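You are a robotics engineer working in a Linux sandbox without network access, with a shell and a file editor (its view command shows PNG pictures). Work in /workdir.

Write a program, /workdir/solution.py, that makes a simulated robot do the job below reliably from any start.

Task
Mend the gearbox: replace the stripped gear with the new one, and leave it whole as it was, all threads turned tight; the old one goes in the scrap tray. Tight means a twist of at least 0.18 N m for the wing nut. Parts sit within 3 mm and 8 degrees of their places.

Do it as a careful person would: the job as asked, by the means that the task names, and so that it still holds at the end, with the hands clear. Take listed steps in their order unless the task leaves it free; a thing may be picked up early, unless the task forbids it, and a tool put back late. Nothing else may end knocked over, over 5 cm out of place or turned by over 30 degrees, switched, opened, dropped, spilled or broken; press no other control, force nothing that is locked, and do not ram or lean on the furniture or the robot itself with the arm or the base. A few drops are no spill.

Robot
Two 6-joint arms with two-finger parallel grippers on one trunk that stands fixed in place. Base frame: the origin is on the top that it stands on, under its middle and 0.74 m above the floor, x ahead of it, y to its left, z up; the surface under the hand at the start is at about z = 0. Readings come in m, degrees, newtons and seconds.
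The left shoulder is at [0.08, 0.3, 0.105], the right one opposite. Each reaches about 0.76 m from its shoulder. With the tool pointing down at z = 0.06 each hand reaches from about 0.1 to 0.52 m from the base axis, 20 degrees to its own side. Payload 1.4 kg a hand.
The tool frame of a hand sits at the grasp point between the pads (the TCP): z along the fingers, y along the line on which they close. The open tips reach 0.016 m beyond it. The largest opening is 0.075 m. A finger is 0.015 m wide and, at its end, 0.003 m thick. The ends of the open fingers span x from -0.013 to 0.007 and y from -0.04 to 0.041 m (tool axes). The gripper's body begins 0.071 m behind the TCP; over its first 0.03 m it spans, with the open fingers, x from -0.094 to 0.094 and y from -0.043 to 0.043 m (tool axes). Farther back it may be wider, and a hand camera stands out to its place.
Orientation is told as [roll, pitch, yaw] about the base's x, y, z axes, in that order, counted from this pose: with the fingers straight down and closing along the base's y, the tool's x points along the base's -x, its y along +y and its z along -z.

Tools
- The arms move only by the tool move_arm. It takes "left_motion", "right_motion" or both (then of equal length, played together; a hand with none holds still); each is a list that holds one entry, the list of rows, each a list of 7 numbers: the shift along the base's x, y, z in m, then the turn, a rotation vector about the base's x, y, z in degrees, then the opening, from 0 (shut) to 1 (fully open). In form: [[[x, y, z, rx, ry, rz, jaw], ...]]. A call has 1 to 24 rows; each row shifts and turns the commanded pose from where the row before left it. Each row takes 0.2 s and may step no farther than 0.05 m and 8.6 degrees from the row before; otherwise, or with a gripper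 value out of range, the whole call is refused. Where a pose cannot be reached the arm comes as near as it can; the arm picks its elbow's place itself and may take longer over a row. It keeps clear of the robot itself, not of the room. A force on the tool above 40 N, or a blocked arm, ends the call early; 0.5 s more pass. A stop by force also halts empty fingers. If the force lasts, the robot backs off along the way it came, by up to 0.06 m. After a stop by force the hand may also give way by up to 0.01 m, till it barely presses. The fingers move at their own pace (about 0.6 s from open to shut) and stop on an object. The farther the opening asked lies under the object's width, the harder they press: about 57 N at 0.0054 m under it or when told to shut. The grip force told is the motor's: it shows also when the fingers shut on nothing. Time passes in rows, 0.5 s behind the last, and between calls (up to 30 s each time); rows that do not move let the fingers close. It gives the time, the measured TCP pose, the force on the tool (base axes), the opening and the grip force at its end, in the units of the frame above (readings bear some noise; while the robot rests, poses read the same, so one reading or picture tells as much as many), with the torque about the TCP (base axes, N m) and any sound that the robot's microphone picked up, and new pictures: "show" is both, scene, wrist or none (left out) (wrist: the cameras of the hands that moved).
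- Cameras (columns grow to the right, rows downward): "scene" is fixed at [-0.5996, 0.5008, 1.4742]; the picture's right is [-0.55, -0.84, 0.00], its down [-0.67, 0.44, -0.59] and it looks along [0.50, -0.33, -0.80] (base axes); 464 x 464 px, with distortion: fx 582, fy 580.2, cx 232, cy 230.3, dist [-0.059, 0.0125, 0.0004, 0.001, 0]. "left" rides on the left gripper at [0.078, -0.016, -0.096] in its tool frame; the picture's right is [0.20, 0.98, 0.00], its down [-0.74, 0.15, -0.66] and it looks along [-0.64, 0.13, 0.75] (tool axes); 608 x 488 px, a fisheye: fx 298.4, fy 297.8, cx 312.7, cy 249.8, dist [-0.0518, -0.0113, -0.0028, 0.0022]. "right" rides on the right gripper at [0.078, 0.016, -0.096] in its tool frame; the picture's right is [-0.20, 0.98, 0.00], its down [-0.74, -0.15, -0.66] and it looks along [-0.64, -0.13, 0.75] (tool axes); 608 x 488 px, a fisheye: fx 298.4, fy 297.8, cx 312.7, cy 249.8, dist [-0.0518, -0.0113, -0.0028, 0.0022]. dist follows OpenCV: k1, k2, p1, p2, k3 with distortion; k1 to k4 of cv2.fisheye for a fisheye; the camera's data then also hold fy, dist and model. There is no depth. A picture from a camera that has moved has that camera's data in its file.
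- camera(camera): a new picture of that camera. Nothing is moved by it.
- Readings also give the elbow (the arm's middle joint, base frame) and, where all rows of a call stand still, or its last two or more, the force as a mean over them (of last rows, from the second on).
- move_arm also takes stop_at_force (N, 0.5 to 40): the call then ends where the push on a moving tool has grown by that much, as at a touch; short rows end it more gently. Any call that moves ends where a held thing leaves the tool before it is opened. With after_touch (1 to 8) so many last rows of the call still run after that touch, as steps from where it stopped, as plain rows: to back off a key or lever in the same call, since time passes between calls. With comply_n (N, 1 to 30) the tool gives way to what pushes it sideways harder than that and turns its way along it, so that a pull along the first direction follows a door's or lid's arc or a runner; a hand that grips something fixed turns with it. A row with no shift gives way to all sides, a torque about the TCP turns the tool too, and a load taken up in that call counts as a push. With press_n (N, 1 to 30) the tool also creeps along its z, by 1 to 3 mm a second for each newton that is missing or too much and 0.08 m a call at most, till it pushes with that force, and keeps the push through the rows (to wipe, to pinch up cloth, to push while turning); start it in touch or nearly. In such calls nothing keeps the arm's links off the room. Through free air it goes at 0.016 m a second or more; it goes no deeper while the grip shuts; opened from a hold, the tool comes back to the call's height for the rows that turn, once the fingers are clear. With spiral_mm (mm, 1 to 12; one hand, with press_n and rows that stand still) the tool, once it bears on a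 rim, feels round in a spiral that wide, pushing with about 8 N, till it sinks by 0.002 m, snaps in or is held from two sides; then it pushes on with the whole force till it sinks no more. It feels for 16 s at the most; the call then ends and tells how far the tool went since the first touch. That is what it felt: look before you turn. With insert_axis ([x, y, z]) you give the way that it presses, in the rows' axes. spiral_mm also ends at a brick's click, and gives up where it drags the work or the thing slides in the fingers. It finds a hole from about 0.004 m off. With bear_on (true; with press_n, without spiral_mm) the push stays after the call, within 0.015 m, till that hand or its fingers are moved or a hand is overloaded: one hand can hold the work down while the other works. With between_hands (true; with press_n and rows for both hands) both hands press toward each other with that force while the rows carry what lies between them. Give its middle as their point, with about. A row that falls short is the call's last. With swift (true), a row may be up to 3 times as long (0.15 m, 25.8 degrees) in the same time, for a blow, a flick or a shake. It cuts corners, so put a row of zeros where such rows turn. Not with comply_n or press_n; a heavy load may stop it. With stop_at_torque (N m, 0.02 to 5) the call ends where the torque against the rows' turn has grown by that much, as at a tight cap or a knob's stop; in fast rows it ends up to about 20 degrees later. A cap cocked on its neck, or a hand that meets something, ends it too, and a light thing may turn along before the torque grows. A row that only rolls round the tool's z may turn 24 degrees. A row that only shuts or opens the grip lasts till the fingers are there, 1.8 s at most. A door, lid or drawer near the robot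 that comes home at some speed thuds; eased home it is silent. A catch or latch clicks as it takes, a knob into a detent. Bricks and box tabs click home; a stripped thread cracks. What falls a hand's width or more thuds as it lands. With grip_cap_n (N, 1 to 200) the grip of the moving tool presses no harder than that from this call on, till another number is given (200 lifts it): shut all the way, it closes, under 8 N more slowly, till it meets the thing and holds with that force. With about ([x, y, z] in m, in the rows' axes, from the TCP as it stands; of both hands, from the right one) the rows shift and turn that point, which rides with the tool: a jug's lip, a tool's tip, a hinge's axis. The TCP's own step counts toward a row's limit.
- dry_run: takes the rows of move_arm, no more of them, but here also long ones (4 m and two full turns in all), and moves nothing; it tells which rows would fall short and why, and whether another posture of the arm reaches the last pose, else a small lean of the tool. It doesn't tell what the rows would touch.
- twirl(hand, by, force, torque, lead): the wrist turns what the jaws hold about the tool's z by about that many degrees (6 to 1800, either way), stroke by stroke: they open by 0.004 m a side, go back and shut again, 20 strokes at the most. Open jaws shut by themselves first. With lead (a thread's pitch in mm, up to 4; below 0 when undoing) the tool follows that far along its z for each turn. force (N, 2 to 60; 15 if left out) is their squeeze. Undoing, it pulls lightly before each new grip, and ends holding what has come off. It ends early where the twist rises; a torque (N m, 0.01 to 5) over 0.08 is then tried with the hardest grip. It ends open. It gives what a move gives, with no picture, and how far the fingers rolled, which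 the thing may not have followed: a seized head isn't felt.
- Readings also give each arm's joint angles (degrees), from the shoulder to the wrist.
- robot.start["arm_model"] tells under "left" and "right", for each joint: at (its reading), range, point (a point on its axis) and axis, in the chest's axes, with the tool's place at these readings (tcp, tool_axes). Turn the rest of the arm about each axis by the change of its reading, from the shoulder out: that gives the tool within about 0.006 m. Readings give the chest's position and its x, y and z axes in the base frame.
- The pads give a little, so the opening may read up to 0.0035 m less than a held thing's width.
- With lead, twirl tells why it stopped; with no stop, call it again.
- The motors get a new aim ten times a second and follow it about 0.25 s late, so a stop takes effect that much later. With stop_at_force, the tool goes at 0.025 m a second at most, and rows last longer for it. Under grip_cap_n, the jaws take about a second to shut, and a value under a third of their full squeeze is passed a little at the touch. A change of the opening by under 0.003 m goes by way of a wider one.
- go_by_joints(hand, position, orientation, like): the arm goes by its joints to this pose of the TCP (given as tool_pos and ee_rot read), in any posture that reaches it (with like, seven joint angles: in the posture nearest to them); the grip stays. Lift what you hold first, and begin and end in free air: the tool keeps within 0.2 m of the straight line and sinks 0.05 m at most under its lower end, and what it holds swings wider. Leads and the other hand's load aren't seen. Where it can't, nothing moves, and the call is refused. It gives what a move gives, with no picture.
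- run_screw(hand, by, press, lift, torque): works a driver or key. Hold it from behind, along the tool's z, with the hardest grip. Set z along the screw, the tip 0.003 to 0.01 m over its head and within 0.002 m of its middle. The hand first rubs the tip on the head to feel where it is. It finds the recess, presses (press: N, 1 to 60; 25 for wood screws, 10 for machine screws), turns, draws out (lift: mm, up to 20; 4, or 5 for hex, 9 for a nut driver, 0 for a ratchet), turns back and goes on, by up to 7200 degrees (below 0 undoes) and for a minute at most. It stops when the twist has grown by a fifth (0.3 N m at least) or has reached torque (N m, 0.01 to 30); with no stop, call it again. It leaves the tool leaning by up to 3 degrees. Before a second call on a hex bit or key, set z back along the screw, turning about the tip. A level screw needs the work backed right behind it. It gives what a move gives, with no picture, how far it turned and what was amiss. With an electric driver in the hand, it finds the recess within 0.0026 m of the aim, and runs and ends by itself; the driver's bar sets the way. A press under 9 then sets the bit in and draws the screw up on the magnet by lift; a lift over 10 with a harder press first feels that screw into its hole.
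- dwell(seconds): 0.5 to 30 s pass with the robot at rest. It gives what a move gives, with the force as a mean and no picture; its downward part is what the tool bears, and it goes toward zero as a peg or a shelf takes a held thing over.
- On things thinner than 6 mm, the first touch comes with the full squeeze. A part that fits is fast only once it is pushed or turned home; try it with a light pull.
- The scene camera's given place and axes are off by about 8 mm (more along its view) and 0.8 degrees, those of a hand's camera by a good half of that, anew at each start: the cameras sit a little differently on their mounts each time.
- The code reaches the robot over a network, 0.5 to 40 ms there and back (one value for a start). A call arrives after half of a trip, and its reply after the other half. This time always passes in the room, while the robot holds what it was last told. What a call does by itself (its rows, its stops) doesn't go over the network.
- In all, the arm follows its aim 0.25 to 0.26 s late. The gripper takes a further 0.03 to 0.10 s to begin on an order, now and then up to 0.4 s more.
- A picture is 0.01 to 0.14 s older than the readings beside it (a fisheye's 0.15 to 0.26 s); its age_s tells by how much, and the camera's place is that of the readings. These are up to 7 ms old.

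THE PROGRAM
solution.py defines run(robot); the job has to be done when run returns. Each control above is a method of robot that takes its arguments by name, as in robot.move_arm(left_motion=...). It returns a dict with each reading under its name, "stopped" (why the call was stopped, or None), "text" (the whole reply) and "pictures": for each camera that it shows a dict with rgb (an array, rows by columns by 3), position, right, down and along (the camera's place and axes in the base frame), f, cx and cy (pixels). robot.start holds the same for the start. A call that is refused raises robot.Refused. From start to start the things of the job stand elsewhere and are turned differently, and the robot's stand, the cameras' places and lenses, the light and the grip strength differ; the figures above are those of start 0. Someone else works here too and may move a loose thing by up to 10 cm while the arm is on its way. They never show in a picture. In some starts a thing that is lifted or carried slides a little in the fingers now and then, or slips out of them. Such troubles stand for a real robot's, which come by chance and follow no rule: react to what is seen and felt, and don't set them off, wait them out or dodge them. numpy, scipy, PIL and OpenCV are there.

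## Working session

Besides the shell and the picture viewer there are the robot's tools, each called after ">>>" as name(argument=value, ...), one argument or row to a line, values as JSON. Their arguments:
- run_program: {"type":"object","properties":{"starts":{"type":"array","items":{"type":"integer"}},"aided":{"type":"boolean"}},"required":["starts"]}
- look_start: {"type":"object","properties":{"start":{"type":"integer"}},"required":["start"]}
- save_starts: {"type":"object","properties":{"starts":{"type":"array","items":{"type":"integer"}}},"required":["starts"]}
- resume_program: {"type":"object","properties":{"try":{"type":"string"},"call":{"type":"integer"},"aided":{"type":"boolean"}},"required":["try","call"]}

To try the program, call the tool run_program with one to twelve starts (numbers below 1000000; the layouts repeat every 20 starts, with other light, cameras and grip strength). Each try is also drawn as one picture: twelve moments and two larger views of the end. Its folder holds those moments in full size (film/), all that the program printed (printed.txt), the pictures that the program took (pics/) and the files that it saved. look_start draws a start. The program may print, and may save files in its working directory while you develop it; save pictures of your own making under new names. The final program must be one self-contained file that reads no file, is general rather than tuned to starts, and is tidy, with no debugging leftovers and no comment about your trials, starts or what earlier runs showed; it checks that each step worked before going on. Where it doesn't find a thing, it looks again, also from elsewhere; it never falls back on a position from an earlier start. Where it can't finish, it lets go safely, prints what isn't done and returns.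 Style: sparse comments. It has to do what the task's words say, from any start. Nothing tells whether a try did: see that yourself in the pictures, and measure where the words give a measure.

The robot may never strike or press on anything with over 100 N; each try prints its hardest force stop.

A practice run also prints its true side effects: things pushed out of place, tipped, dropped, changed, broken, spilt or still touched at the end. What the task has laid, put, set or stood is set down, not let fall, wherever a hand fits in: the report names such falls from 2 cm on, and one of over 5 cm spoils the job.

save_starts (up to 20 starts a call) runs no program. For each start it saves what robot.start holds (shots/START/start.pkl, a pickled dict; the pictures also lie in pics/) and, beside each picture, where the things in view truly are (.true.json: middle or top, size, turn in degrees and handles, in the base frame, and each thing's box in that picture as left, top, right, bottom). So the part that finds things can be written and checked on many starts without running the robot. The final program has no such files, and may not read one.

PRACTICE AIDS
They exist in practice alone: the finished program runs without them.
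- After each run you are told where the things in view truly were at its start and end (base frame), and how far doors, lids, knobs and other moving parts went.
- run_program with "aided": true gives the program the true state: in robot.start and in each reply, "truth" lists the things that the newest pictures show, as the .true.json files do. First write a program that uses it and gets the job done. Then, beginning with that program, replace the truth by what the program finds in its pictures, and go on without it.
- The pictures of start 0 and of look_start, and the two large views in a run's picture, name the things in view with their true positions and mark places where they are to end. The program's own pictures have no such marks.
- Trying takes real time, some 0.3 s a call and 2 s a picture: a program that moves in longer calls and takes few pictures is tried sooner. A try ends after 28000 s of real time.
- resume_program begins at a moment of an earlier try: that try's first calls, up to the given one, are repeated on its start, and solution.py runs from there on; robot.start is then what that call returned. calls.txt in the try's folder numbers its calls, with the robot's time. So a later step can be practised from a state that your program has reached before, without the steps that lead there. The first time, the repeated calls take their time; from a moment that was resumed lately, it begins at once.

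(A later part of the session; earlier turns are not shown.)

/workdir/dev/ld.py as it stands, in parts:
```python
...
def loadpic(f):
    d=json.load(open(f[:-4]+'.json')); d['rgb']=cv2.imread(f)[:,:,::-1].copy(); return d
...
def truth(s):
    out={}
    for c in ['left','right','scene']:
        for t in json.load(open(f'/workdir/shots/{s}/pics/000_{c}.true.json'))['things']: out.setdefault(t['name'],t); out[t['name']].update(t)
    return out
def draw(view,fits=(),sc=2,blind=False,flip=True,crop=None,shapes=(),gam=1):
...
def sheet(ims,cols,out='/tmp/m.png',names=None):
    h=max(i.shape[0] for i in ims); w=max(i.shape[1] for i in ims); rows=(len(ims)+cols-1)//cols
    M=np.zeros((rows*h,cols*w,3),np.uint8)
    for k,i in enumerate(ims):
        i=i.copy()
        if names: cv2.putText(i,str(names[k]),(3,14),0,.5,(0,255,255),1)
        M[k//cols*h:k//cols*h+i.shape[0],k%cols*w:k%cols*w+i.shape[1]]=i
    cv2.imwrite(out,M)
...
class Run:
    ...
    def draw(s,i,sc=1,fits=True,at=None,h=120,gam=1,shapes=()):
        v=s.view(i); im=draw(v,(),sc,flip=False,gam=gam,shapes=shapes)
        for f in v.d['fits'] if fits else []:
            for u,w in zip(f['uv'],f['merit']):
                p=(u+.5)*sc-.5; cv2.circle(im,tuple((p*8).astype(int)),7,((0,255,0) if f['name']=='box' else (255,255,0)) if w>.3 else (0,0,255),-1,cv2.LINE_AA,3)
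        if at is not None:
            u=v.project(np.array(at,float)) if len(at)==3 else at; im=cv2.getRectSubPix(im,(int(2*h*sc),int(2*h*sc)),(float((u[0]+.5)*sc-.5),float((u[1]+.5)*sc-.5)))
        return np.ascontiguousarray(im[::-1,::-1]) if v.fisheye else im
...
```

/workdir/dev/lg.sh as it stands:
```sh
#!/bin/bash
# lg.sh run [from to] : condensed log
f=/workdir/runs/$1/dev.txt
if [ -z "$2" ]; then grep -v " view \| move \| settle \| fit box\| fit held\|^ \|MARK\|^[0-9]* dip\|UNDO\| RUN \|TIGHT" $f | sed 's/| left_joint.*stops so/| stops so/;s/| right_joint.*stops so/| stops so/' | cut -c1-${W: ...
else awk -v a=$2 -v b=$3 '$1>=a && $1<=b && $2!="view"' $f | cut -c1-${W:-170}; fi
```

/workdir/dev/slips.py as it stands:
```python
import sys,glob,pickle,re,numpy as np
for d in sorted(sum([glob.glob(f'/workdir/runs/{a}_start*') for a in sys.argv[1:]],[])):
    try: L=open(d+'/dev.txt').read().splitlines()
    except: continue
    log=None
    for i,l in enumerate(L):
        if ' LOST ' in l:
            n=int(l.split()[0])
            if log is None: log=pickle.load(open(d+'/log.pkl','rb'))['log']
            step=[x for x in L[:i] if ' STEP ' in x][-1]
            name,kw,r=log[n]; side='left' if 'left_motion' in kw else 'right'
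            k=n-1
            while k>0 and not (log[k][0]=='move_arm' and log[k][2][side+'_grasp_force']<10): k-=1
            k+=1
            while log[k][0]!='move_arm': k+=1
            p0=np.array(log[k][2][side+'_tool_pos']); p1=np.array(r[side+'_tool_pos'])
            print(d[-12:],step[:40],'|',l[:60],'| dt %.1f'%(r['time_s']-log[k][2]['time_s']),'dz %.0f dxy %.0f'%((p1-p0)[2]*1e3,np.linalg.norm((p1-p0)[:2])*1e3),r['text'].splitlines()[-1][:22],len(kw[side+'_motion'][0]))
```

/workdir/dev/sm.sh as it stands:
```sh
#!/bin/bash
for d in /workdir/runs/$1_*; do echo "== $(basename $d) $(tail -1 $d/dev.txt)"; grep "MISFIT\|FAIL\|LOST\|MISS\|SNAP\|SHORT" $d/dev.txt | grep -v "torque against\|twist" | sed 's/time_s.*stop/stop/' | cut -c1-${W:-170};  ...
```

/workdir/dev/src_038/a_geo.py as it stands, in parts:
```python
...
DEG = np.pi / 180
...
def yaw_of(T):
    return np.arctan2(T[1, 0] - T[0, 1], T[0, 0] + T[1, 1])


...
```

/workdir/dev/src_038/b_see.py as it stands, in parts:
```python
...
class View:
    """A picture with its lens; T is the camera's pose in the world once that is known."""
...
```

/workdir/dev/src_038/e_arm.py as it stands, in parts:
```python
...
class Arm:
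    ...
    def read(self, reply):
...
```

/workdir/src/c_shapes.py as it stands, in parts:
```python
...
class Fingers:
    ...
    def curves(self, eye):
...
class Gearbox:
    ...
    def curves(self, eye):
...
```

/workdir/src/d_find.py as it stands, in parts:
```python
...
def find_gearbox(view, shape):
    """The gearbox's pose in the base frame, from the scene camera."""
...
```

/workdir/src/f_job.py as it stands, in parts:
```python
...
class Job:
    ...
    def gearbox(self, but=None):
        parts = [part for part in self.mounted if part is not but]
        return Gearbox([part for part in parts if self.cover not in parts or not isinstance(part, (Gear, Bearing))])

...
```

```bash
cd /workdir && for x in "149 194 215" "159 194 215" "158 327 365"; do set -- $x; echo "== $1"; W=140 dev/lg.sh 038_start$1 $2 $3 | grep -v " move \| settle \|fit box\|fit held\|MARK\|SHORT"; done; for s in 150 152; do echo == $s; W=120 dev/lg.sh 038_start$s | grep "STEP\|GRASP\|HELD\|MISS"; done
```

```text
== 149
194 LOST cover [-0.0044  0.0025  0.1611] w: [0.071, -0.3071, 0.3691]
196 ANCHOR [0.2 0.5 0.1] [-0.1  0.   0.   0.   0.   0.   0. ] None
198 fit shaft cover 0.69 375 [-0.02  0.35  0.22 -0.05  0.39 -0.26]
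== 159
194 LOST cover [-0.0023  0.0007  0.1688] dth: 0.0364
197 fit shaft cover 0.6 394 [ -1.02  -0.8   13.18  -0.2    0.09 175.97]
== 158
327 LOST cover [0.0716 0.2969 0.1047] bow: [0.0079, -0.3182, 0.3579]
329 ANCHOR [0.  0.  0.1] [0. 0. 0. 0. 0. 0. 0.] None
331 fit fallen cover 0.11 432 [ 69.15 300.93 -10.72  -2.9   -4.98  32.02]
331 fit fallen cover 0.51 439 [ -0.06 413.59   2.31  -1.17   0.14   5.04]
331 fit cover 0.73 439 [  0.32 412.63   2.2   -0.31   0.55  49.82]
332 GRASP True [-2.  0. 30. -0. -6. -0.] lean 6 clear 120
334 fit cover 0.67 427 [  0.68 413.81   2.05   0.14   0.31  50.09]
336 fit cover 0.63 411 [  0.99 414.15   2.18   0.18   0.26  49.97]
341 HELD 0.5
352 dip [-0.3  1.3  8.9 -2.6 -2.7 -0. ] [-1.2, 0.7, -1.8] 
353 ENTER cover [ -0.8   0.1 112.3   2.7   2.6   0.1]
359 SEAT cover [-0.4  0.7 56.4  0.1  0.2  0.2] [2.9, -2.5, 10.2] []
363 fit shaft cover 0.58 347 [  2.13   1.97  -0.36   1.68   1.21 179.85]
363 STEP 9 fit the second wing nut 561.1
== 150
34 STEP 0 take off the cap 47.8
53 STEP 1 take off the first wing nut 75.1
119 STEP 2 take off the second wing nut 198.1
190 STEP 3 take off the cover 326.4
207 STEP 4 take off the bearing 351.5
227 STEP 5 scrap the stripped gear 381.0
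249 STEP 6 fit the new gear 411.8
252 GRASP True [ -2.   3.  37.  -8. -15. -56.] lean 16 clear 36
257 GRASP True [ -2.   3.  37.  -8. -15. -56.] lean 16 clear 38
267 HELD 0.2
307 STEP 7 fit the bearing 480.7
310 GRASP True [-1. -1. 19.  2. -5. 46.] lean 5 clear 16
319 HELD 0.1
338 STEP 8 fit the cover 524.7
342 GRASP True [-2.  0. 30.  0. -9. -0.] lean 9 clear 74
351 HELD 2.6
369 STEP 9 fit the second wing nut 565.5
372 GRASP True [  0.   3.  19.  -9.  -9. -90.] lean 12 clear 14
384 HELD 0.4
454 STEP 10 fit the first wing nut 763.3
457 GRASP True [  0.   3.  19.  -9.  -9. -90.] lean 12 clear 57
469 HELD 0.6
542 STEP 11 fit the cap 966.8
547 GRASP True [-1. -1. 23.  2. -6. 46.] lean 6 clear 20
555 HELD 0.5
== 152
32 STEP 0 take off the cap 45.8
51 STEP 1 take off the first wing nut 73.5
113 STEP 2 take off the second wing nut 188.6
177 STEP 3 take off the cover 307.7
195 STEP 4 take off the bearing 335.5
214 STEP 5 scrap the stripped gear 362.3
236 STEP 6 fit the new gear 396.4
239 GRASP True [-2. -1. 37.  1. -7. 20.] lean 7 clear 56
247 HELD 0.4
269 STEP 7 fit the bearing 436.5
272 GRASP True [ -1.   1.  18.  -1.  -2. -40.] lean 2 clear 20
277 GRASP True [ -1.   1.  18.  -1.  -2. -55.] lean 2 clear 3
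289 HELD 0.9
307 STEP 8 fit the cover 486.8
310 GRASP True [-2.  0. 30.  0. -5.  0.] lean 5 clear 97
320 HELD 1.0
352 STEP 9 fit the second wing nut 550.1
356 GRASP True [ -0.   3.  19.  -9.  -9. -90.] lean 12 clear 96
368 HELD 0.6
434 STEP 10 fit the first wing nut 760.5
438 GRASP True [  0.   3.  19.  -9.  -9. -90.] lean 12 clear 18
448 HELD 0.1
509 STEP 11 fit the cap 947.6
513 GRASP True [ -1.   1.  22.  -1.  -3. -40.] lean 3 clear 19
521 HELD 0.3
```

View /workdir/runs/038_start158/film.png

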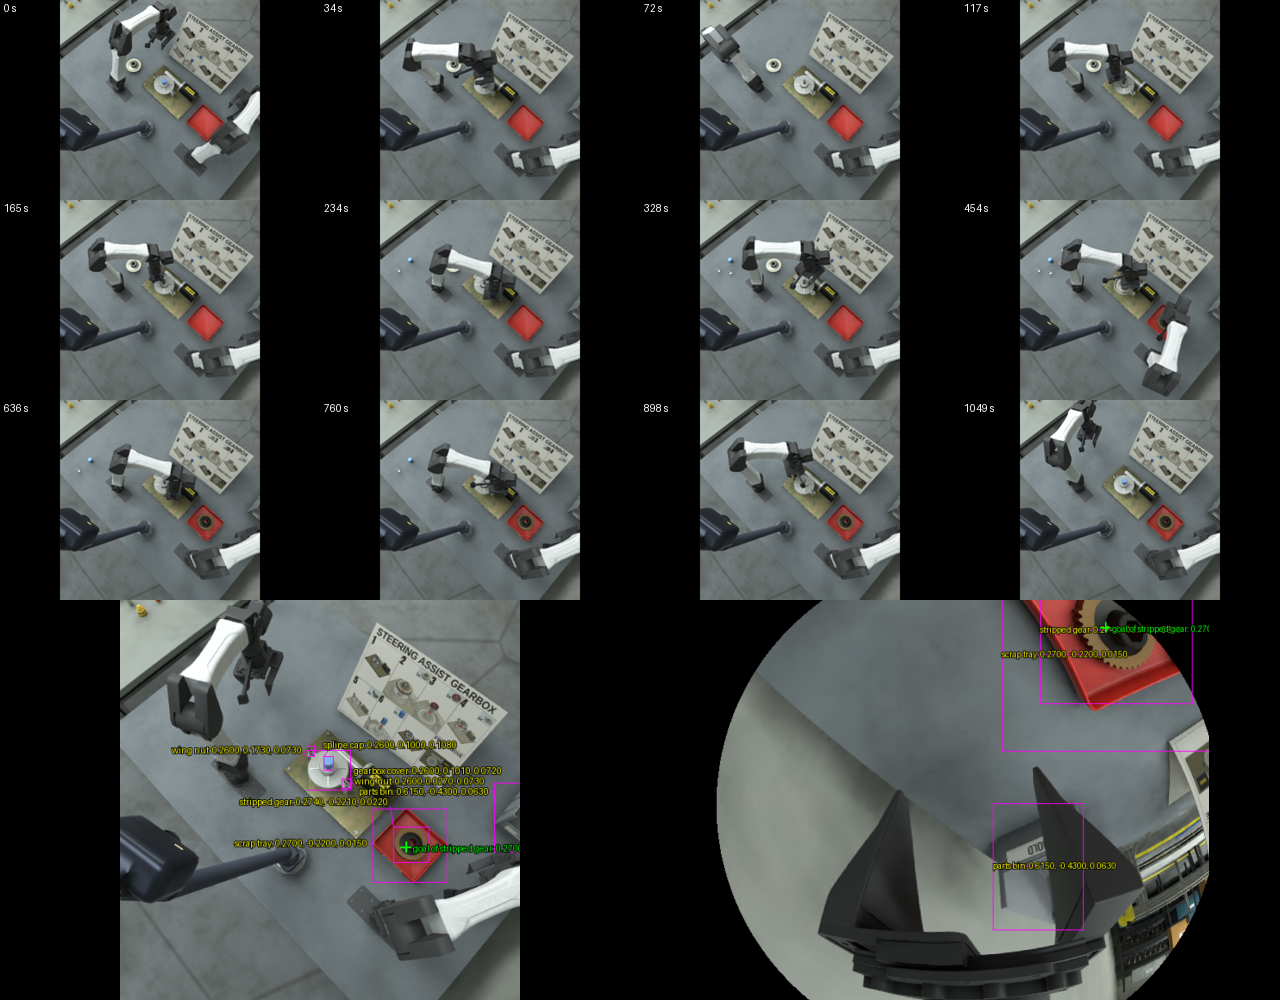

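>>> run_program(
  starts=[160,161,162,163,164,165,166,167,168,169,170,171],
)

```text
start 160: the program ran to its end; ended at 1039 s after 574 calls; force stops 0; side effects: none; picture: runs/039_start160/film.png
truly, at the start (base frame, m): new gear middle [0.27, 0.321, 0.018], turned 151.0 degrees; gearbox cover middle [0.31, 0.05, 0.072], turned -90.0 degrees; wing nut middle [0.31, 0.123, 0.073], turned -90.0 degrees; wing nut middle [0.31, -0.023, 0.073], turned -90.0 degrees; spline cap middle [0.31, 0.05, 0.108], turned -90.0 degrees; scrap tray top [0.32, -0.27, 0.004], turned -90.0 degrees; scrap tray middle [0.32, -0.27, 0.015], turned -90.0 degrees; leaflet middle [0.599, 0.079, 0.133], turned -70.0 degrees; parts bin middle [0.665, -0.48, 0.063], turned -88.0 degrees
truly, at the end (base frame, m): gearbox cover middle [0.31, 0.051, 0.072], turned -90.0 degrees; wing nut middle [0.31, 0.123, 0.073], turned -87.0 degrees; wing nut middle [0.31, -0.023, 0.073], turned -87.0 degrees; spline cap middle [0.31, 0.05, 0.108], turned -90.0 degrees; stripped gear middle [0.324, -0.269, 0.022], turned -139.0 degrees; scrap tray top [0.32, -0.27, 0.004], turned -90.0 degrees; scrap tray middle [0.32, -0.27, 0.015], turned -90.0 degrees; parts bin middle [0.665, -0.48, 0.063], turned -88.0 degrees
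DONE

start 161: the program ran to its end; ended at 996 s after 554 calls; force stops 0; side effects: none; picture: runs/039_start161/film.png
truly, at the start (base frame, m): new gear middle [0.367, 0.334, 0.018], turned 166.0 degrees; gearbox cover middle [0.31, 0.1, 0.072], turned -90.0 degrees; wing nut middle [0.31, 0.173, 0.073], turned -90.0 degrees; wing nut middle [0.31, 0.027, 0.073], turned -90.0 degrees; spline cap middle [0.31, 0.1, 0.108], turned -90.0 degrees; scrap tray top [0.32, -0.22, 0.004], turned -90.0 degrees; scrap tray middle [0.32, -0.22, 0.015], turned -90.0 degrees; leaflet middle [0.651, 0.2, 0.133], turned -82.0 degrees; parts bin middle [0.665, -0.43, 0.063], turned -88.0 degrees
truly, at the end (base frame, m): gearbox cover middle [0.311, 0.1, 0.072], turned -90.0 degrees; wing nut middle [0.31, 0.173, 0.073], turned -88.0 degrees; wing nut middle [0.31, 0.027, 0.073], turned -88.0 degrees; spline cap middle [0.31, 0.1, 0.108], turned -88.0 degrees; stripped gear middle [0.324, -0.218, 0.022], turned -130.0 degrees; scrap tray top [0.32, -0.22, 0.004], turned -90.0 degrees; scrap tray middle [0.32, -0.22, 0.015], turned -90.0 degrees; parts bin middle [0.665, -0.43, 0.063], turned -88.0 degrees; leaflet middle [0.651, 0.2, 0.133], turned -82.0 degrees
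DONE

start 162: the program ran to its end; ended at 990 s after 548 calls; force stops 0; side effects: none; picture: runs/039_start162/film.png
truly, at the start (base frame, m): new gear middle [0.371, 0.293, 0.018], turned 7.0 degrees; gearbox cover middle [0.31, 0.1, 0.072], turned -90.0 degrees; wing nut middle [0.31, 0.173, 0.073], turned -90.0 degrees; wing nut middle [0.31, 0.027, 0.073], turned -90.0 degrees; spline cap middle [0.31, 0.1, 0.108], turned -90.0 degrees; scrap tray top [0.32, -0.22, 0.004], turned -90.0 degrees; scrap tray middle [0.32, -0.22, 0.015], turned -90.0 degrees; parts bin middle [0.665, -0.43, 0.063], turned -88.0 degrees; leaflet middle [0.617, 0.052, 0.133], turned -98.0 degrees
truly, at the end (base frame, m): gearbox cover middle [0.311, 0.101, 0.072], turned -90.0 degrees; wing nut middle [0.31, 0.173, 0.073], turned -86.0 degrees; wing nut middle [0.31, 0.027, 0.073], turned -92.0 degrees; spline cap middle [0.31, 0.1, 0.108], turned -91.0 degrees; stripped gear middle [0.322, -0.217, 0.022], turned -129.0 degrees; scrap tray top [0.32, -0.22, 0.004], turned -90.0 degrees; scrap tray middle [0.32, -0.22, 0.015], turned -90.0 degrees; parts bin middle [0.665, -0.43, 0.063], turned -88.0 degrees
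DONE

start 163: the program ran to its end; ended at 959 s after 528 calls; force stops 0; side effects: none; picture: runs/039_start163/film.png
truly, at the start (base frame, m): new gear middle [0.197, 0.381, 0.018], turned 158.0 degrees; gearbox cover middle [0.36, 0.1, 0.072], turned -90.0 degrees; wing nut middle [0.36, 0.173, 0.073], turned -90.0 degrees; wing nut middle [0.36, 0.027, 0.073], turned -90.0 degrees; spline cap middle [0.36, 0.1, 0.108], turned -90.0 degrees; scrap tray top [0.37, -0.22, 0.004], turned -90.0 degrees; scrap tray middle [0.37, -0.22, 0.015], turned -90.0 degrees; parts bin middle [0.715, -0.43, 0.063], turned -88.0 degrees; leaflet middle [0.668, -0.025, 0.133], turned -94.0 degrees
truly, at the end (base frame, m): gearbox cover middle [0.36, 0.101, 0.072], turned -90.0 degrees; wing nut middle [0.36, 0.173, 0.073], turned -94.0 degrees; wing nut middle [0.36, 0.027, 0.073], turned -91.0 degrees; spline cap middle [0.36, 0.1, 0.108], turned -89.0 degrees; stripped gear middle [0.38, -0.217, 0.022], turned -129.0 degrees; scrap tray top [0.37, -0.22, 0.004], turned -90.0 degrees; scrap tray middle [0.37, -0.22, 0.015], turned -90.0 degrees; parts bin middle [0.715, -0.43, 0.063], turned -88.0 degrees
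DONE

start 164: the program ran to its end; ended at 1113 s after 642 calls; force stops 0; side effects: none; picture: runs/039_start164/film.png
truly, at the start (base frame, m): new gear middle [0.166, 0.222, 0.018], turned 91.0 degrees; gearbox cover middle [0.31, -0.05, 0.072], turned -90.0 degrees; wing nut middle [0.31, 0.023, 0.073], turned -90.0 degrees; wing nut middle [0.31, -0.123, 0.073], turned -90.0 degrees; spline cap middle [0.31, -0.05, 0.108], turned -90.0 degrees; scrap tray top [0.32, -0.37, 0.004], turned -90.0 degrees; scrap tray middle [0.32, -0.37, 0.015], turned -90.0 degrees; leaflet middle [0.564, -0.121, 0.133], turned -86.0 degrees; parts bin middle [0.665, -0.58, 0.063], turned -88.0 degrees
truly, at the end (base frame, m): gearbox cover middle [0.311, -0.051, 0.072], turned -90.0 degrees; wing nut middle [0.31, 0.023, 0.073], turned -86.0 degrees; wing nut middle [0.31, -0.123, 0.073], turned -93.0 degrees; spline cap middle [0.31, -0.05, 0.108], turned -91.0 degrees; stripped gear middle [0.32, -0.371, 0.022], turned -153.0 degrees; scrap tray top [0.32, -0.37, 0.004], turned -90.0 degrees; scrap tray middle [0.32, -0.37, 0.015], turned -90.0 degrees; leaflet middle [0.564, -0.121, 0.133], turned -86.0 degrees
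DONE

start 165: the program ran to its end; ended at 20 s after 15 calls; force stops 0; side effects: none; picture: runs/039_start165/film.png
truly, at the start (base frame, m): new gear middle [0.248, 0.303, 0.018], turned -165.0 degrees; gearbox cover middle [0.26, 0.1, 0.072], turned -90.0 degrees; wing nut middle [0.26, 0.173, 0.073], turned -90.0 degrees; wing nut middle [0.26, 0.027, 0.073], turned -90.0 degrees; spline cap middle [0.26, 0.1, 0.108], turned -90.0 degrees; scrap tray top [0.27, -0.22, 0.004], turned -90.0 degrees; scrap tray middle [0.27, -0.22, 0.015], turned -90.0 degrees; leaflet middle [0.57, 0.202, 0.133], turned -85.0 degrees; parts bin middle [0.615, -0.43, 0.063], turned -88.0 degrees
truly, at the end (base frame, m): new gear middle [0.248, 0.303, 0.018], turned -165.0 degrees; gearbox cover middle [0.26, 0.1, 0.072], turned -90.0 degrees; wing nut middle [0.26, 0.173, 0.073], turned -90.0 degrees; wing nut middle [0.26, 0.027, 0.073], turned -90.0 degrees; spline cap middle [0.26, 0.1, 0.108], turned -90.0 degrees; scrap tray top [0.27, -0.22, 0.004], turned -90.0 degrees; scrap tray middle [0.27, -0.22, 0.015], turned -90.0 degrees; leaflet middle [0.57, 0.202, 0.133], turned -85.0 degrees; parts bin middle [0.615, -0.43, 0.063], turned -88.0 degrees
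ile "solution.py", line 1274, in go
    if arm.move(*self.route(arm, T, higher), step=.04, **options):
                 ~~~~~~~~~~^^^^^^^^^^^^^^^^
  File "solution.py", line 1264, in route
    return arm.route(T, lambda p: self.floor(arm, p, lean) + higher)
           ~~~~~~~~~^^^^^^^^^^^^^^^^^^^^^^^^^^^^^^^^^^^^^^^^^^^^^^^^
  File "solution.py", line 1052, in route
    poses.append(self.leaning(frame(R, p)))
                 ~~~~~~~~~~~~^^^^^^^^^^^^^
  File "solution.py", line 888, in leaning
    raise OutOfReach(self, T)
<run_path>.OutOfReach: the right hand cannot reach [0.362 0.513 0.149]

start 166: the program ran to its end; ended at 1044 s after 594 calls; force stops 0; side effects: none; picture: runs/039_start166/film.png
truly, at the start (base frame, m): new gear middle [0.265, 0.279, 0.018], turned -6.0 degrees; gearbox cover middle [0.26, 0.0, 0.072], turned -90.0 degrees; wing nut middle [0.26, 0.073, 0.073], turned -90.0 degrees; wing nut middle [0.26, -0.073, 0.073], turned -90.0 degrees; spline cap middle [0.26, 0.0, 0.108], turned -90.0 degrees; scrap tray top [0.27, -0.32, 0.004], turned -90.0 degrees; scrap tray middle [0.27, -0.32, 0.015], turned -90.0 degrees; leaflet middle [0.554, -0.058, 0.133], turned -87.0 degrees; parts bin middle [0.615, -0.53, 0.063], turned -88.0 degrees
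truly, at the end (base frame, m): gearbox cover middle [0.26, 0.001, 0.072], turned -90.0 degrees; wing nut middle [0.26, 0.073, 0.073], turned -86.0 degrees; wing nut middle [0.26, -0.073, 0.073], turned -87.0 degrees; spline cap middle [0.26, 0.0, 0.108], turned -89.0 degrees; stripped gear middle [0.269, -0.321, 0.022], turned -151.0 degrees; scrap tray top [0.27, -0.32, 0.004], turned -90.0 degrees; scrap tray middle [0.27, -0.32, 0.015], turned -90.0 degrees; parts bin middle [0.615, -0.53, 0.063], turned -88.0 degrees; leaflet middle [0.554, -0.058, 0.133], turned -87.0 degrees
DONE

start 167: the program ran to its end; ended at 1111 s after 644 calls; force stops 0; side effects: none; picture: runs/039_start167/film.png
truly, at the start (base frame, m): new gear middle [0.305, 0.205, 0.018], turned -171.0 degrees; gearbox cover middle [0.31, 0.0, 0.072], turned -90.0 degrees; wing nut middle [0.31, 0.073, 0.073], turned -90.0 degrees; wing nut middle [0.31, -0.073, 0.073], turned -90.0 degrees; spline cap middle [0.31, 0.0, 0.108], turned -90.0 degrees; scrap tray top [0.32, -0.32, 0.004], turned -90.0 degrees; scrap tray middle [0.32, -0.32, 0.015], turned -90.0 degrees; leaflet middle [0.596, -0.135, 0.133], turned -83.0 degrees; parts bin middle [0.665, -0.53, 0.063], turned -88.0 degrees
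truly, at the end (base frame, m): gearbox cover middle [0.31, 0.001, 0.072], turned -90.0 degrees; wing nut middle [0.31, 0.073, 0.073], turned -99.0 degrees; wing nut middle [0.31, -0.073, 0.073], turned -136.0 degrees; spline cap middle [0.31, 0.0, 0.108], turned -91.0 degrees; stripped gear middle [0.321, -0.319, 0.022], turned -146.0 degrees; scrap tray top [0.32, -0.32, 0.004], turned -90.0 degrees; scrap tray middle [0.32, -0.32, 0.015], turned -90.0 degrees; leaflet middle [0.596, -0.135, 0.133], turned -83.0 degrees; parts bin middle [0.665, -0.53, 0.063], turned -88.0 degrees
DONE

start 168: the program ran to its end; ended at 975 s after 537 calls; force stops 0; side effects: none; picture: runs/039_start168/film.png
truly, at the start (base frame, m): new gear middle [0.437, 0.369, 0.018], turned 110.0 degrees; gearbox cover middle [0.36, 0.1, 0.072], turned -90.0 degrees; wing nut middle [0.36, 0.173, 0.073], turned -90.0 degrees; wing nut middle [0.36, 0.027, 0.073], turned -90.0 degrees; spline cap middle [0.36, 0.1, 0.108], turned -90.0 degrees; scrap tray top [0.37, -0.22, 0.004], turned -90.0 degrees; scrap tray middle [0.37, -0.22, 0.015], turned -90.0 degrees; leaflet middle [0.685, 0.073, 0.133], turned -84.0 degrees; parts bin middle [0.715, -0.43, 0.063], turned -88.0 degrees
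truly, at the end (base frame, m): gearbox cover middle [0.361, 0.101, 0.072], turned -90.0 degrees; wing nut middle [0.36, 0.173, 0.073], turned -85.0 degrees; wing nut middle [0.36, 0.027, 0.073], turned 92.0 degrees; spline cap middle [0.36, 0.1, 0.108], turned -89.0 degrees; stripped gear middle [0.375, -0.217, 0.022], turned -128.0 degrees; scrap tray top [0.37, -0.22, 0.004], turned -90.0 degrees; scrap tray middle [0.37, -0.22, 0.015], turned -90.0 degrees
DONE

start 169: the program ran to its end; ended at 986 s after 551 calls; force stops 0; side effects: none; picture: runs/039_start169/film.png
truly, at the start (base frame, m): new gear middle [0.263, 0.416, 0.018], turned 9.0 degrees; gearbox cover middle [0.36, 0.1, 0.072], turned -90.0 degrees; wing nut middle [0.36, 0.173, 0.073], turned -90.0 degrees; wing nut middle [0.36, 0.027, 0.073], turned -90.0 degrees; spline cap middle [0.36, 0.1, 0.108], turned -90.0 degrees; scrap tray top [0.37, -0.22, 0.004], turned -90.0 degrees; scrap tray middle [0.37, -0.22, 0.015], turned -90.0 degrees; parts bin middle [0.715, -0.43, 0.063], turned -88.0 degrees; leaflet middle [0.659, -0.029, 0.133], turned -79.0 degrees
truly, at the end (base frame, m): gearbox cover middle [0.361, 0.1, 0.072], turned -90.0 degrees; wing nut middle [0.36, 0.173, 0.073], turned -90.0 degrees; wing nut middle [0.36, 0.027, 0.073], turned -90.0 degrees; spline cap middle [0.36, 0.1, 0.108], turned -90.0 degrees; stripped gear middle [0.375, -0.216, 0.022], turned -128.0 degrees; scrap tray top [0.37, -0.22, 0.004], turned -90.0 degrees; scrap tray middle [0.37, -0.22, 0.015], turned -90.0 degrees; parts bin middle [0.715, -0.43, 0.063], turned -88.0 degrees
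DONE

start 170: the program ran to its end; ended at 1073 s after 620 calls; force stops 0; side effects: none; picture: runs/039_start170/film.png
truly, at the start (base frame, m): new gear middle [0.26, 0.182, 0.018], turned 27.0 degrees; gearbox cover middle [0.31, -0.05, 0.072], turned -90.0 degrees; wing nut middle [0.31, 0.023, 0.073], turned -90.0 degrees; wing nut middle [0.31, -0.123, 0.073], turned -90.0 degrees; spline cap middle [0.31, -0.05, 0.108], turned -90.0 degrees; scrap tray top [0.32, -0.37, 0.004], turned -90.0 degrees; scrap tray middle [0.32, -0.37, 0.015], turned -90.0 degrees; leaflet middle [0.631, -0.196, 0.133], turned -102.0 degrees; parts bin middle [0.665, -0.58, 0.063], turned -88.0 degrees
truly, at the end (base frame, m): gearbox cover middle [0.311, -0.051, 0.072], turned -90.0 degrees; wing nut middle [0.31, 0.023, 0.073], turned 96.0 degrees; spline cap middle [0.31, -0.05, 0.108], turned -92.0 degrees; stripped gear middle [0.321, -0.372, 0.022], turned -147.0 degrees; scrap tray top [0.32, -0.37, 0.004], turned -90.0 degrees; scrap tray middle [0.32, -0.37, 0.015], turned -90.0 degrees; leaflet middle [0.631, -0.196, 0.133], turned -102.0 degrees
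DONE

start 171: the program ran to its end; ended at 1007 s after 559 calls; force stops 0; side effects: none; picture: runs/039_start171/film.png
truly, at the start (base frame, m): new gear middle [0.313, 0.246, 0.018], turned 108.0 degrees; gearbox cover middle [0.31, -0.05, 0.072], turned -90.0 degrees; wing nut middle [0.31, 0.023, 0.073], turned -90.0 degrees; wing nut middle [0.31, -0.123, 0.073], turned -90.0 degrees; spline cap middle [0.31, -0.05, 0.108], turned -90.0 degrees; scrap tray top [0.32, -0.37, 0.004], turned -90.0 degrees; scrap tray middle [0.32, -0.37, 0.015], turned -90.0 degrees; leaflet middle [0.605, -0.002, 0.133], turned -80.0 degrees; parts bin middle [0.665, -0.58, 0.063], turned -88.0 degrees
truly, at the end (base frame, m): gearbox cover middle [0.311, -0.051, 0.072], turned -90.0 degrees; wing nut middle [0.31, 0.023, 0.073], turned 91.0 degrees; wing nut middle [0.31, -0.123, 0.073], turned -94.0 degrees; spline cap middle [0.31, -0.05, 0.108], turned -91.0 degrees; stripped gear middle [0.32, -0.371, 0.022], turned -150.0 degrees; scrap tray top [0.32, -0.37, 0.004], turned -90.0 degrees; scrap tray middle [0.32, -0.37, 0.015], turned -90.0 degrees
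DONE
```

```bash
cd /workdir; cut -c1-200 runs/039_start165/dev.txt | head -60; ls runs/039_start165/pics | head -20
```

```text
1 move 3 [-0.    0.43 -0.5  -0.21  0.21 -0.09] [-3.5  0.1  0.4  0.2  0.4  0.1] [2.7, -1.0, 2.3] 
2 move 11 [-0.15 -0.11  0.17  0.19  0.07 -0.13] [-1.   2.  -0.3  0.3  0.  -0.1] [-2.4, -4.8, -3.2] 
3 view 0 right
3 fit box 0.45 651 [  6.34 -20.11   1.55  -1.14  -0.28  -6.34]
4 move 5 [ 0.39  0.39 -0.24  0.22  0.23  0.79] [ 3.2 -0.7 -1.5  0.3  0.1 -0.6] [-1.1, -5.1, -2.1] 
5 view 1 right
5 fit box 0.4 649 [-1.2  -1.57  0.77  0.24 -0.09  0.26]
6 move 6 [-0.27 -0.57 -0.23  0.04 -0.38 -0.07] [-1.   0.4  4.5 -0.9 -0.2 -0.2] [2.7, 4.6, 2.0] 
7 view 2 right
7 fit box 0.41 641 [-1.5  -0.73  1.16  0.37 -0.37 -0.44]
8 move 4 [-0.18 -0.48  0.43 -0.13 -0.25  0.15] [-0.5  1.5  1.1 -0.3 -0.3 -0.3] [4.0, 5.7, 3.3] 
9 view 3 right
9 fit box 0.44 633 [-1.12 -1.29  0.34 -0.09  0.07 -0.25]
10 move 2 [-0.27  0.58  0.47 -0.14 -0.28 -0.16] [-1.6  0.1 -5.9  0.9 -0.4 -0.1] [-0.2, -2.4, -2.4] 
11 view 4 right
11 fit box 0.44 674 [ 1.15 -0.26 -0.28  0.03 -0.04  0.1 ]
12 move 7 [ 0.07  0.44 -0.19 -0.29 -0.07 -0.01] [-0.1 -2.6 -1.  -0.1 -0.1  0.1] [1.7, 3.9, 1.9] 
13 view 5 right
13 fit box 0.22 291 [ 2.36  0.34 -1.78  0.17 -0.12  0.17]
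14 move 8 [ 0.18 -0.58 -0.07  0.07  0.    0.14] [ 1.  -0.7  2.6 -0.3  0.5  0. ] [-3.7, -0.8, -2.9] 
15 view 6 right
15 fit box 0.19 98 [ 2.67  3.44 -4.48  0.58 -0.21  0.1 ]
15 Traceback (most recent call last):
  File "solution.py", line 1889, in run
    try: main(robot)
         ~~~~^^^^^^^
  File "solution.py", line 1873, in main
    J=Job(robot); J.stage=0; J.begin(); dev_mark('s0',J)
                             ~~~~~~~^^
  File "solution.py", line 1730, in begin
    self.survey(arm)
    ~~~~~~~~~~~^^^^^
  File "solution.py", line 1189, in survey
    self.go(arm, arm.facing(p, 5 * DEG))
    ~~~~~~~^^^^^^^^^^^^^^^^^^^^^^^^^^^^^
  File "solution.py", line 1274, in go
    if arm.move(*self.route(arm, T, higher), step=.04, **options):
                 ~~~~~~~~~~^^^^^^^^^^^^^^^^
  File "solution.py", line 1264, in route
    return arm.route(T, lambda p: self.floor(arm, p, lean) + higher)
           ~~~~~~~~~^^^^^^^^^^^^^^^^^^^^^^^^^^^^^^^^^^^^^^^^^^^^^^^^
  File "solution.py", line 1052, in route
    poses.append(self.leaning(frame(R, p)))
                 ~~~~~~~~~~~~^^^^^^^^^^^^^
  File "solution.py", line 888, in leaning
    raise OutOfReach(self, T)
<run_path>.OutOfReach: the right hand cannot reach [0.362 0.513 0.149]

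15 real 50 sim 20.1
000_left.json
000_left.png
000_right.json
000_right.png
000_scene.json
000_scene.png
004_right.json
004_right.png
006_right.json
006_right.png
009_right.json
009_right.png
011_right.json
011_right.png
013_right.json
013_right.png
016_right.json
016_right.png
018_right.json
018_right.png
```

```bash
cd /workdir && W=140 dev/sm.sh 039 | grep -v "SNAP\|torque grew"; python dev/slips.py 039 | cut -c1-200; grep "shaft.*nut" runs/039_start170/dev.txt
```

```text
== 039_start160 574 real 1930 sim 1038.9
== 039_start161 554 real 2000 sim 996.1
== 039_start162 548 real 1951 sim 989.6
== 039_start163 528 real 1846 sim 958.6
== 039_start164 642 real 2076 sim 1113.2
331 MISFIT the new gear does not go home
== 039_start165 15 real 50 sim 20.1
== 039_start166 594 real 2041 sim 1044.2
== 039_start167 644 real 2091 sim 1110.6
== 039_start168 537 real 1858 sim 975.0
== 039_start169 551 real 1977 sim 985.6
== 039_start170 620 real 2032 sim 1072.7
135 MISS 0.0029 [ 1.5  0.8 -2.5]
147 MISS 0.0029 [-1.3 -1.  -2.8]
156 MISS 0.0029 [-0.5 -0.4 -3.1]
407 MISS 0.0029 [ 0.6  1.3 -3.5]
422 MISS 0.0029 [ 0.3  1.2 -4.7]
464 MISS 0.0029 [ 1.2  0.7 -3.2]
469 MISS 0.0029 [ 0.6  1.4 -3.6]
== 039_start171 559 real 1913 sim 1007.2
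489 fit shaft second wing nut 0.67 151 [ -0.36   0.44  -0.73  -0.3    0.28 174.65]
579 fit shaft first wing nut 0.66 162 [-0.29 -0.25 -0.18  0.15 -0.12  5.58]
```

View /workdir/runs/039_start170/film.png

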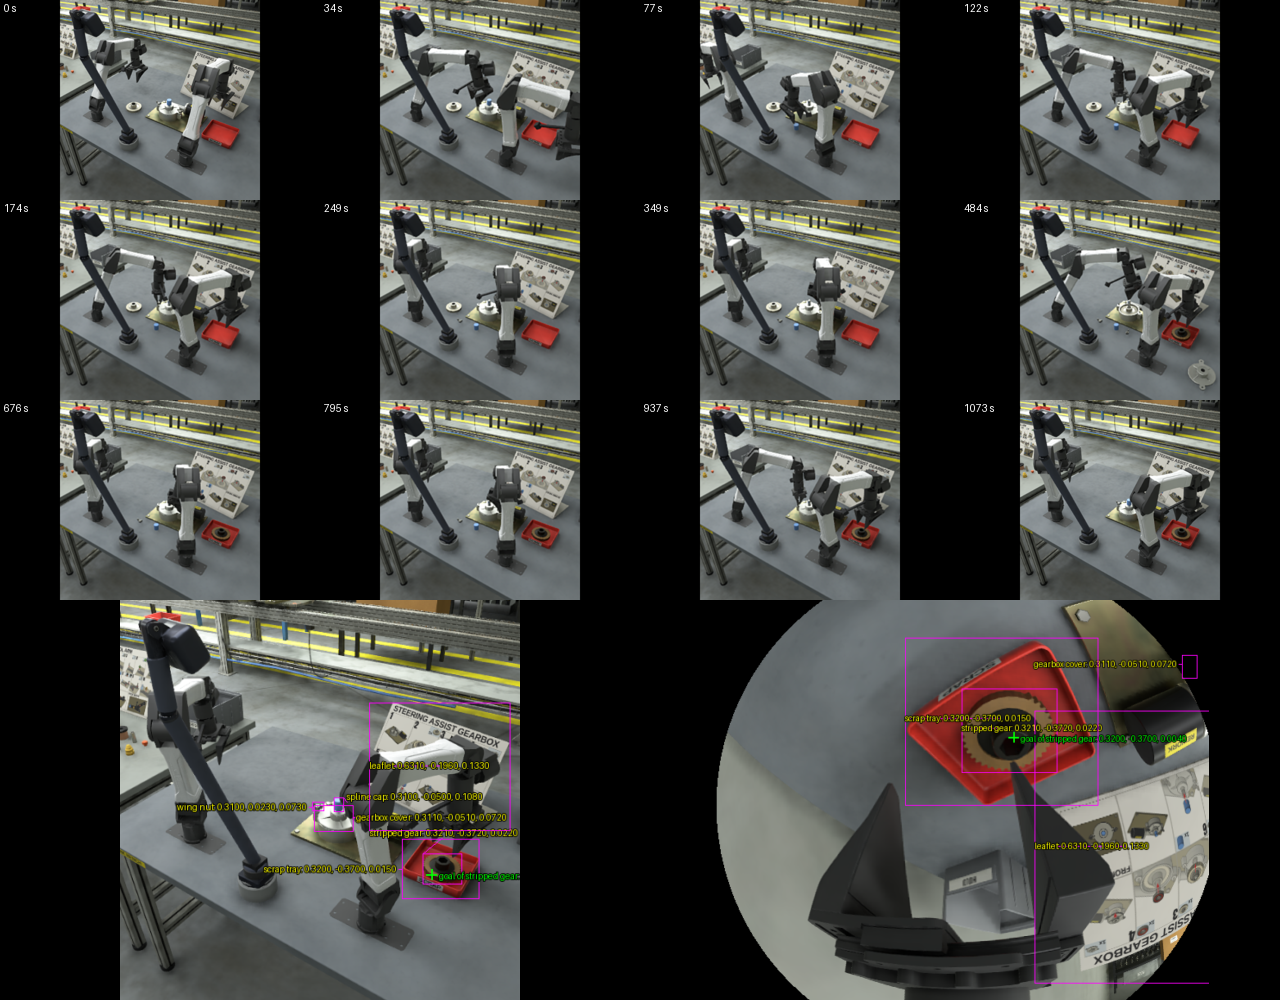

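```bash
cd /workdir && python -c "
exec(open('dev/ld.py').read())
exec(compile(open('src/f_job.py').read(),'f','exec'))
R=Run('039_start165')
v=View(loadpic(R.dir+'/pics/000_scene.png')); print(v.T)
J=Job(None); G=find_gearbox(v,J.gearbox()); print(G[:3,3], yaw_of(G)/DEG)
X=np.vstack([c[0] for c in J.gearbox().curves(v.T[:3,3])])
a=draw(v,(),1.3,shapes=[X[::3]])
sheet([a,R.draw(0),R.draw(2),R.draw(4)],2)"
```

```text
[[-0.9165 -0.0995  0.3875 -0.3492]
 [-0.4001  0.228  -0.8877  1.4812]
 [-0.     -0.9686 -0.2487  0.567 ]
 [ 0.      0.      0.      1.    ]]
[0.2595 0.0772 0.    ] 169.02857682261435
```

View /tmp/m.png

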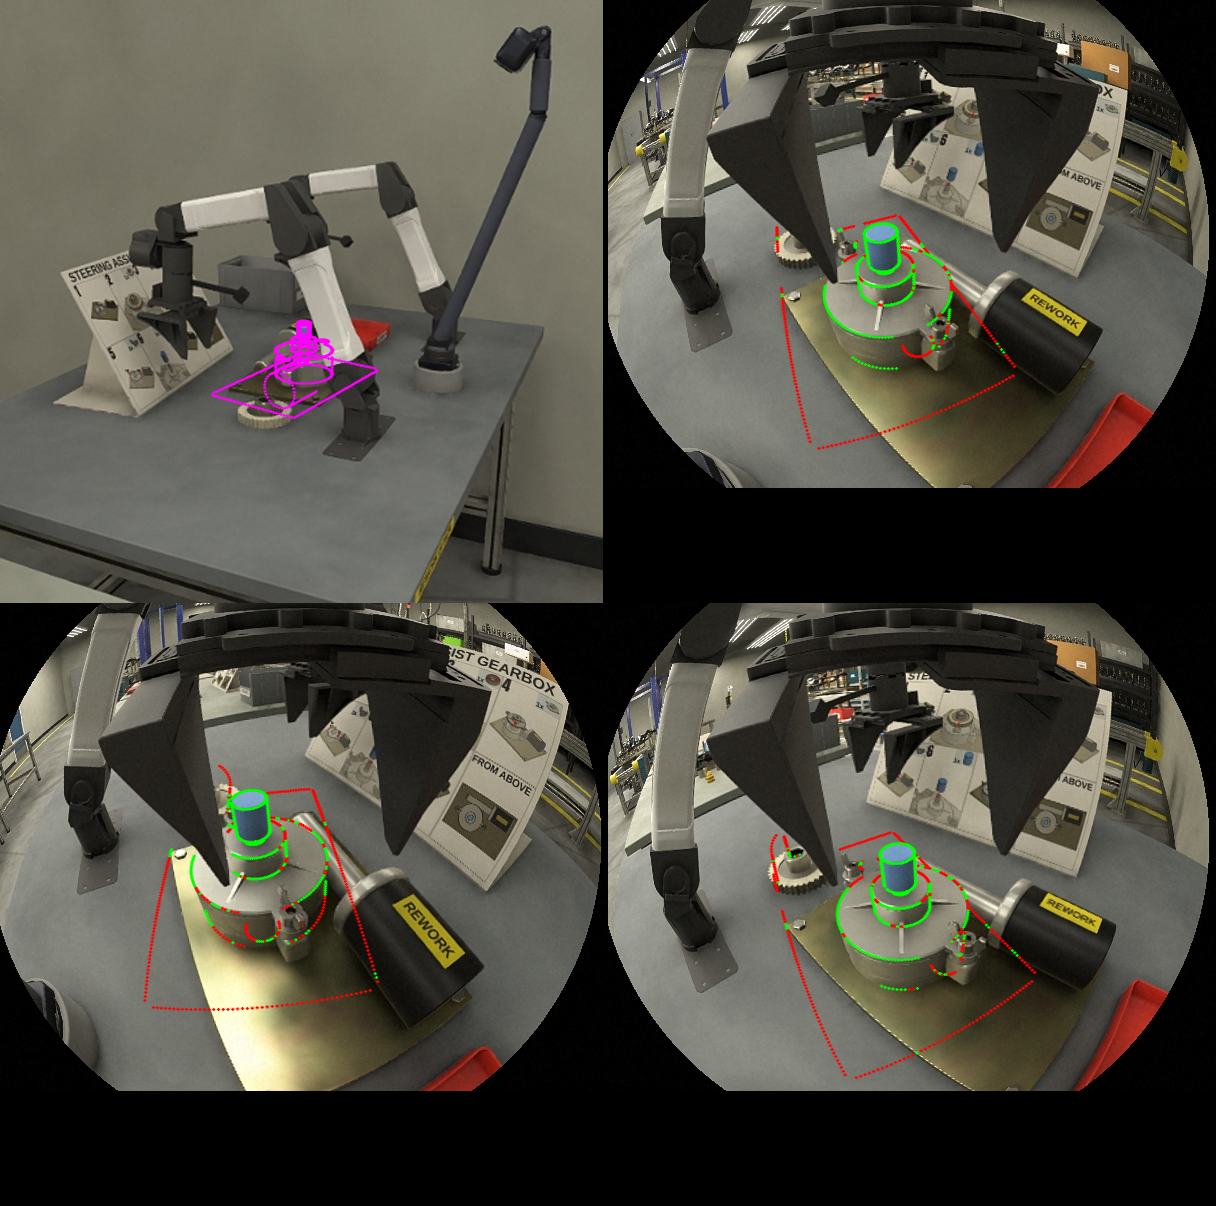

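>>> save_starts(
  starts=[1000,1001,1002,1003,1004,1005,1006,1007,1008,1009,1010,1011,1012,1013,1014,1015,1016,1017,1018,1019],
)

```text
shots/1000: start.pkl, pics/000_scene.true.json, pics/000_right.true.json, pics/000_left.true.json
shots/1001: start.pkl, pics/000_scene.true.json, pics/000_right.true.json, pics/000_left.true.json
shots/1002: start.pkl, pics/000_scene.true.json, pics/000_right.true.json, pics/000_left.true.json
shots/1003: start.pkl, pics/000_scene.true.json, pics/000_right.true.json, pics/000_left.true.json
shots/1004: start.pkl, pics/000_scene.true.json, pics/000_right.true.json, pics/000_left.true.json
shots/1005: start.pkl, pics/000_scene.true.json, pics/000_right.true.json, pics/000_left.true.json
shots/1006: start.pkl, pics/000_scene.true.json, pics/000_right.true.json, pics/000_left.true.json
shots/1007: start.pkl, pics/000_scene.true.json, pics/000_right.true.json, pics/000_left.true.json
shots/1008: start.pkl, pics/000_scene.true.json, pics/000_right.true.json, pics/000_left.true.json
shots/1009: start.pkl, pics/000_scene.true.json, pics/000_right.true.json, pics/000_left.true.json
shots/1010: start.pkl, pics/000_scene.true.json, pics/000_right.true.json, pics/000_left.true.json
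shots/1011: start.pkl, pics/000_scene.true.json, pics/000_right.true.json, pics/000_left.true.json
shots/1012: start.pkl, pics/000_scene.true.json, pics/000_right.true.json, pics/000_left.true.json
shots/1013: start.pkl, pics/000_scene.true.json, pics/000_right.true.json, pics/000_left.true.json
shots/1014: start.pkl, pics/000_scene.true.json, pics/000_right.true.json, pics/000_left.true.json
shots/1015: start.pkl, pics/000_scene.true.json, pics/000_right.true.json, pics/000_left.true.json
shots/1016: start.pkl, pics/000_scene.true.json, pics/000_right.true.json, pics/000_left.true.json
shots/1017: start.pkl, pics/000_scene.true.json, pics/000_right.true.json, pics/000_left.true.json
shots/1018: start.pkl, pics/000_scene.true.json, pics/000_right.true.json, pics/000_left.true.json
shots/1019: start.pkl, pics/000_scene.true.json, pics/000_right.true.json, pics/000_left.true.json
```

```bash
cd /workdir; ls shots | wc -l; cat dev/gb.py | head -30; nproc; ls runs/0*/pics/000_scene.png | wc -l
```

```text
40
G=dict(px0=-.084,px1=.1145,py0=-.2,py1=.1145,pz=.009,hr=.060,cr=.061,cz=.0625,br=.0255,bz=.087,kr=.0135,kr0=.013,krt=.013,kz0=.092,kz1=.124,
  wx=.072,wz=.0446,wr=.015,wy=.06,mr=.035,my0=-.088,my1=-.185,fr=.039,fy=-.075,ly0=-.168,ly1=-.105,lx0=.061,lx1=.083,lz=.08,pb=0.)
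def gbmodel(G):
    def model(o):
        g=type('g',(),G)
        hous=Cyl(g.hr,g.pz,.056); cov=Cyl(g.cr,.056,g.cz); boss=Cyl(g.br,g.cz,g.bz); cap=Cyl(g.kr0,g.kz0,g.kz1-.001,r1=g.kr); capt=Cyl(g.krt,g.kz0,g.kz1)
        c=(g.wx,0,g.wz); worm=Cyl(g.wr,g.fy,g.wy,(.068,0,.04),'y'); mot=Cyl(g.mr,g.my1,g.my0,c,'y'); fl=Cyl(g.fr,g.my0,g.fy,c,'y')
        sol=[hous,cov,boss,cap,worm,mot,fl,box(-.013,.013,-.087,.087,g.pz,.064),box(-.008,.008,.052,.094,.06,.084),box(-.008,.008,-.094,-.052,.06,.084)]
        cu=[]; Q=[(g.px0,g.py0),(g.px1,g.py0),(g.px1,g.py1),(g.px0,g.py1)]
        for k in range(4):
            A=np.array(Q[k]);B=np.array(Q[(k+1)%4]); n=np.array([B[1]-A[1],A[0]-B[0]]); z=g.pb if n@(o[:2]-A)>0 else g.pz
            X,D=seg([*A,z],[*B,z],.002); t=np.linspace(0.01,0.99,[100,150][k%2*0+(k+1)%2*0+k%2])[:,None]
            cu.append((np.array([*A,z])*(1-t)+t*np.array([*B,z]),np.tile(D[0],(len(t),1)),(0,1.3,0)))
        def ring(cy,top,n):
            return cy.ring(top,2*np.pi*(cy.r)/(n+.5))
        def sides(cy,n): return cy.sides(o,(cy.z1-cy.z0)/(n+.5))
        cu+=[ring(cov,1,250),ring(boss,1,130),ring(capt,1,90),*sides(cap,30),*sides(mot,50),ring(hous,0,200),*sides(hous,30),ring(mot,0,100)]
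        L=[(g.lx0,g.ly0,g.lz),(g.lx1,g.ly0,g.lz),(g.lx1,g.ly1,g.lz),(g.lx0,g.ly1,g.lz)]
        for k in range(4):
            A=np.array(L[k]);B=np.array(L[(k+1)%4]); cu.append(seg(A,B,np.linalg.norm(A-B)/(15.5,45.5)[k%2]))
        return cu,sol
    return model
def fingers(w):
    out=[]
    for sg in (1,-1):
        y=sg*w/2
        out.append(Hull([[x,y+sg*t,z] for x,t,z in [(-.003,0,.016),(.003,0,.016),(-.003,.003,.016),(.003,.003,.016),(-.03,0,-.072),(.03,0,-.072),(-.03,.028,-.065),(.03,.028,-.065)]]))
    out.append(box(-.035,.035,-.045,.045,-.12,-.071))
    return out
def tool_of(d): 
2
25
```

```bash
cd /workdir; ls -la shots/1000 shots/1000/pics; cat > dev/scene.py <<'EOF'
# scene.py : error of the first gearbox estimate on all saved starts and runs
exec(open('dev/ld.py').read())
exec(compile(open('src/f_job.py').read(),'f','exec'))
LAY={}
for s in range(20): LAY[s]=truth(s).get('gearbox cover',{}).get('centre') if os.path.exists(f'shots/{s}') else None
def starts():
    for d in sorted(glob.glob('shots/*'),key=lambda d:int(d.split('/')[1])): yield int(d.split('/')[1]), d+'/pics'
    for d in sorted(glob.glob('runs/0*/pics/000_scene.png')): yield int(d.split('start')[1].split('/')[0]), os.path.dirname(d)
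if __name__=='__main__':
    J=Job(None)
    for s,d in starts():
        v=View(loadpic(d+'/000_scene.png')); eye=v.T[:3,3].copy(); t=time.time(); G=find_gearbox(v,J.gearbox())
        print(s,eye.round(1),None if G is None else (((G[:2,3]-LAY[s%20][:2])*1e3).round(0), round(yaw_of(G)/DEG,1)), round(time.time()-t,1),flush=True)
EOF
python dev/scene.py 2>&1 | sed 's/array//' | paste - - | column -t -s$'\t' | cut -c1-150
```

```text
shots/1000:
total 2388
drwxr-xr-x  3 agent agent    4096 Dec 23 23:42 .
drwxr-xr-x 42 agent agent    4096 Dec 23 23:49 ..
drwxr-xr-x  2 agent agent    4096 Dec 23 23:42 pics
-rw-r--r--  1 agent agent 2430997 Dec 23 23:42 start.pkl

shots/1000/pics:
total 1160
drwxr-xr-x 2 agent agent   4096 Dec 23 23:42 .
drwxr-xr-x 3 agent agent   4096 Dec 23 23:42 ..
-rw-r--r-- 1 agent agent    276 Jan  1  1970 000_left.json
-rw-r--r-- 1 agent agent 398909 Jan  1  1970 000_left.png
-rw-r--r-- 1 agent agent   1401 Jan  1  1970 000_left.true.json
-rw-r--r-- 1 agent agent    278 Jan  1  1970 000_right.json
-rw-r--r-- 1 agent agent 411759 Jan  1  1970 000_right.png
-rw-r--r-- 1 agent agent   1352 Jan  1  1970 000_right.true.json
-rw-r--r-- 1 agent agent    276 Jan  1  1970 000_scene.json
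-rw-r--r-- 1 agent agent 337745 Jan  1  1970 000_scene.png
-rw-r--r-- 1 agent agent   1493 Jan  1  1970 000_scene.true.jsonbash: column: command not found
```

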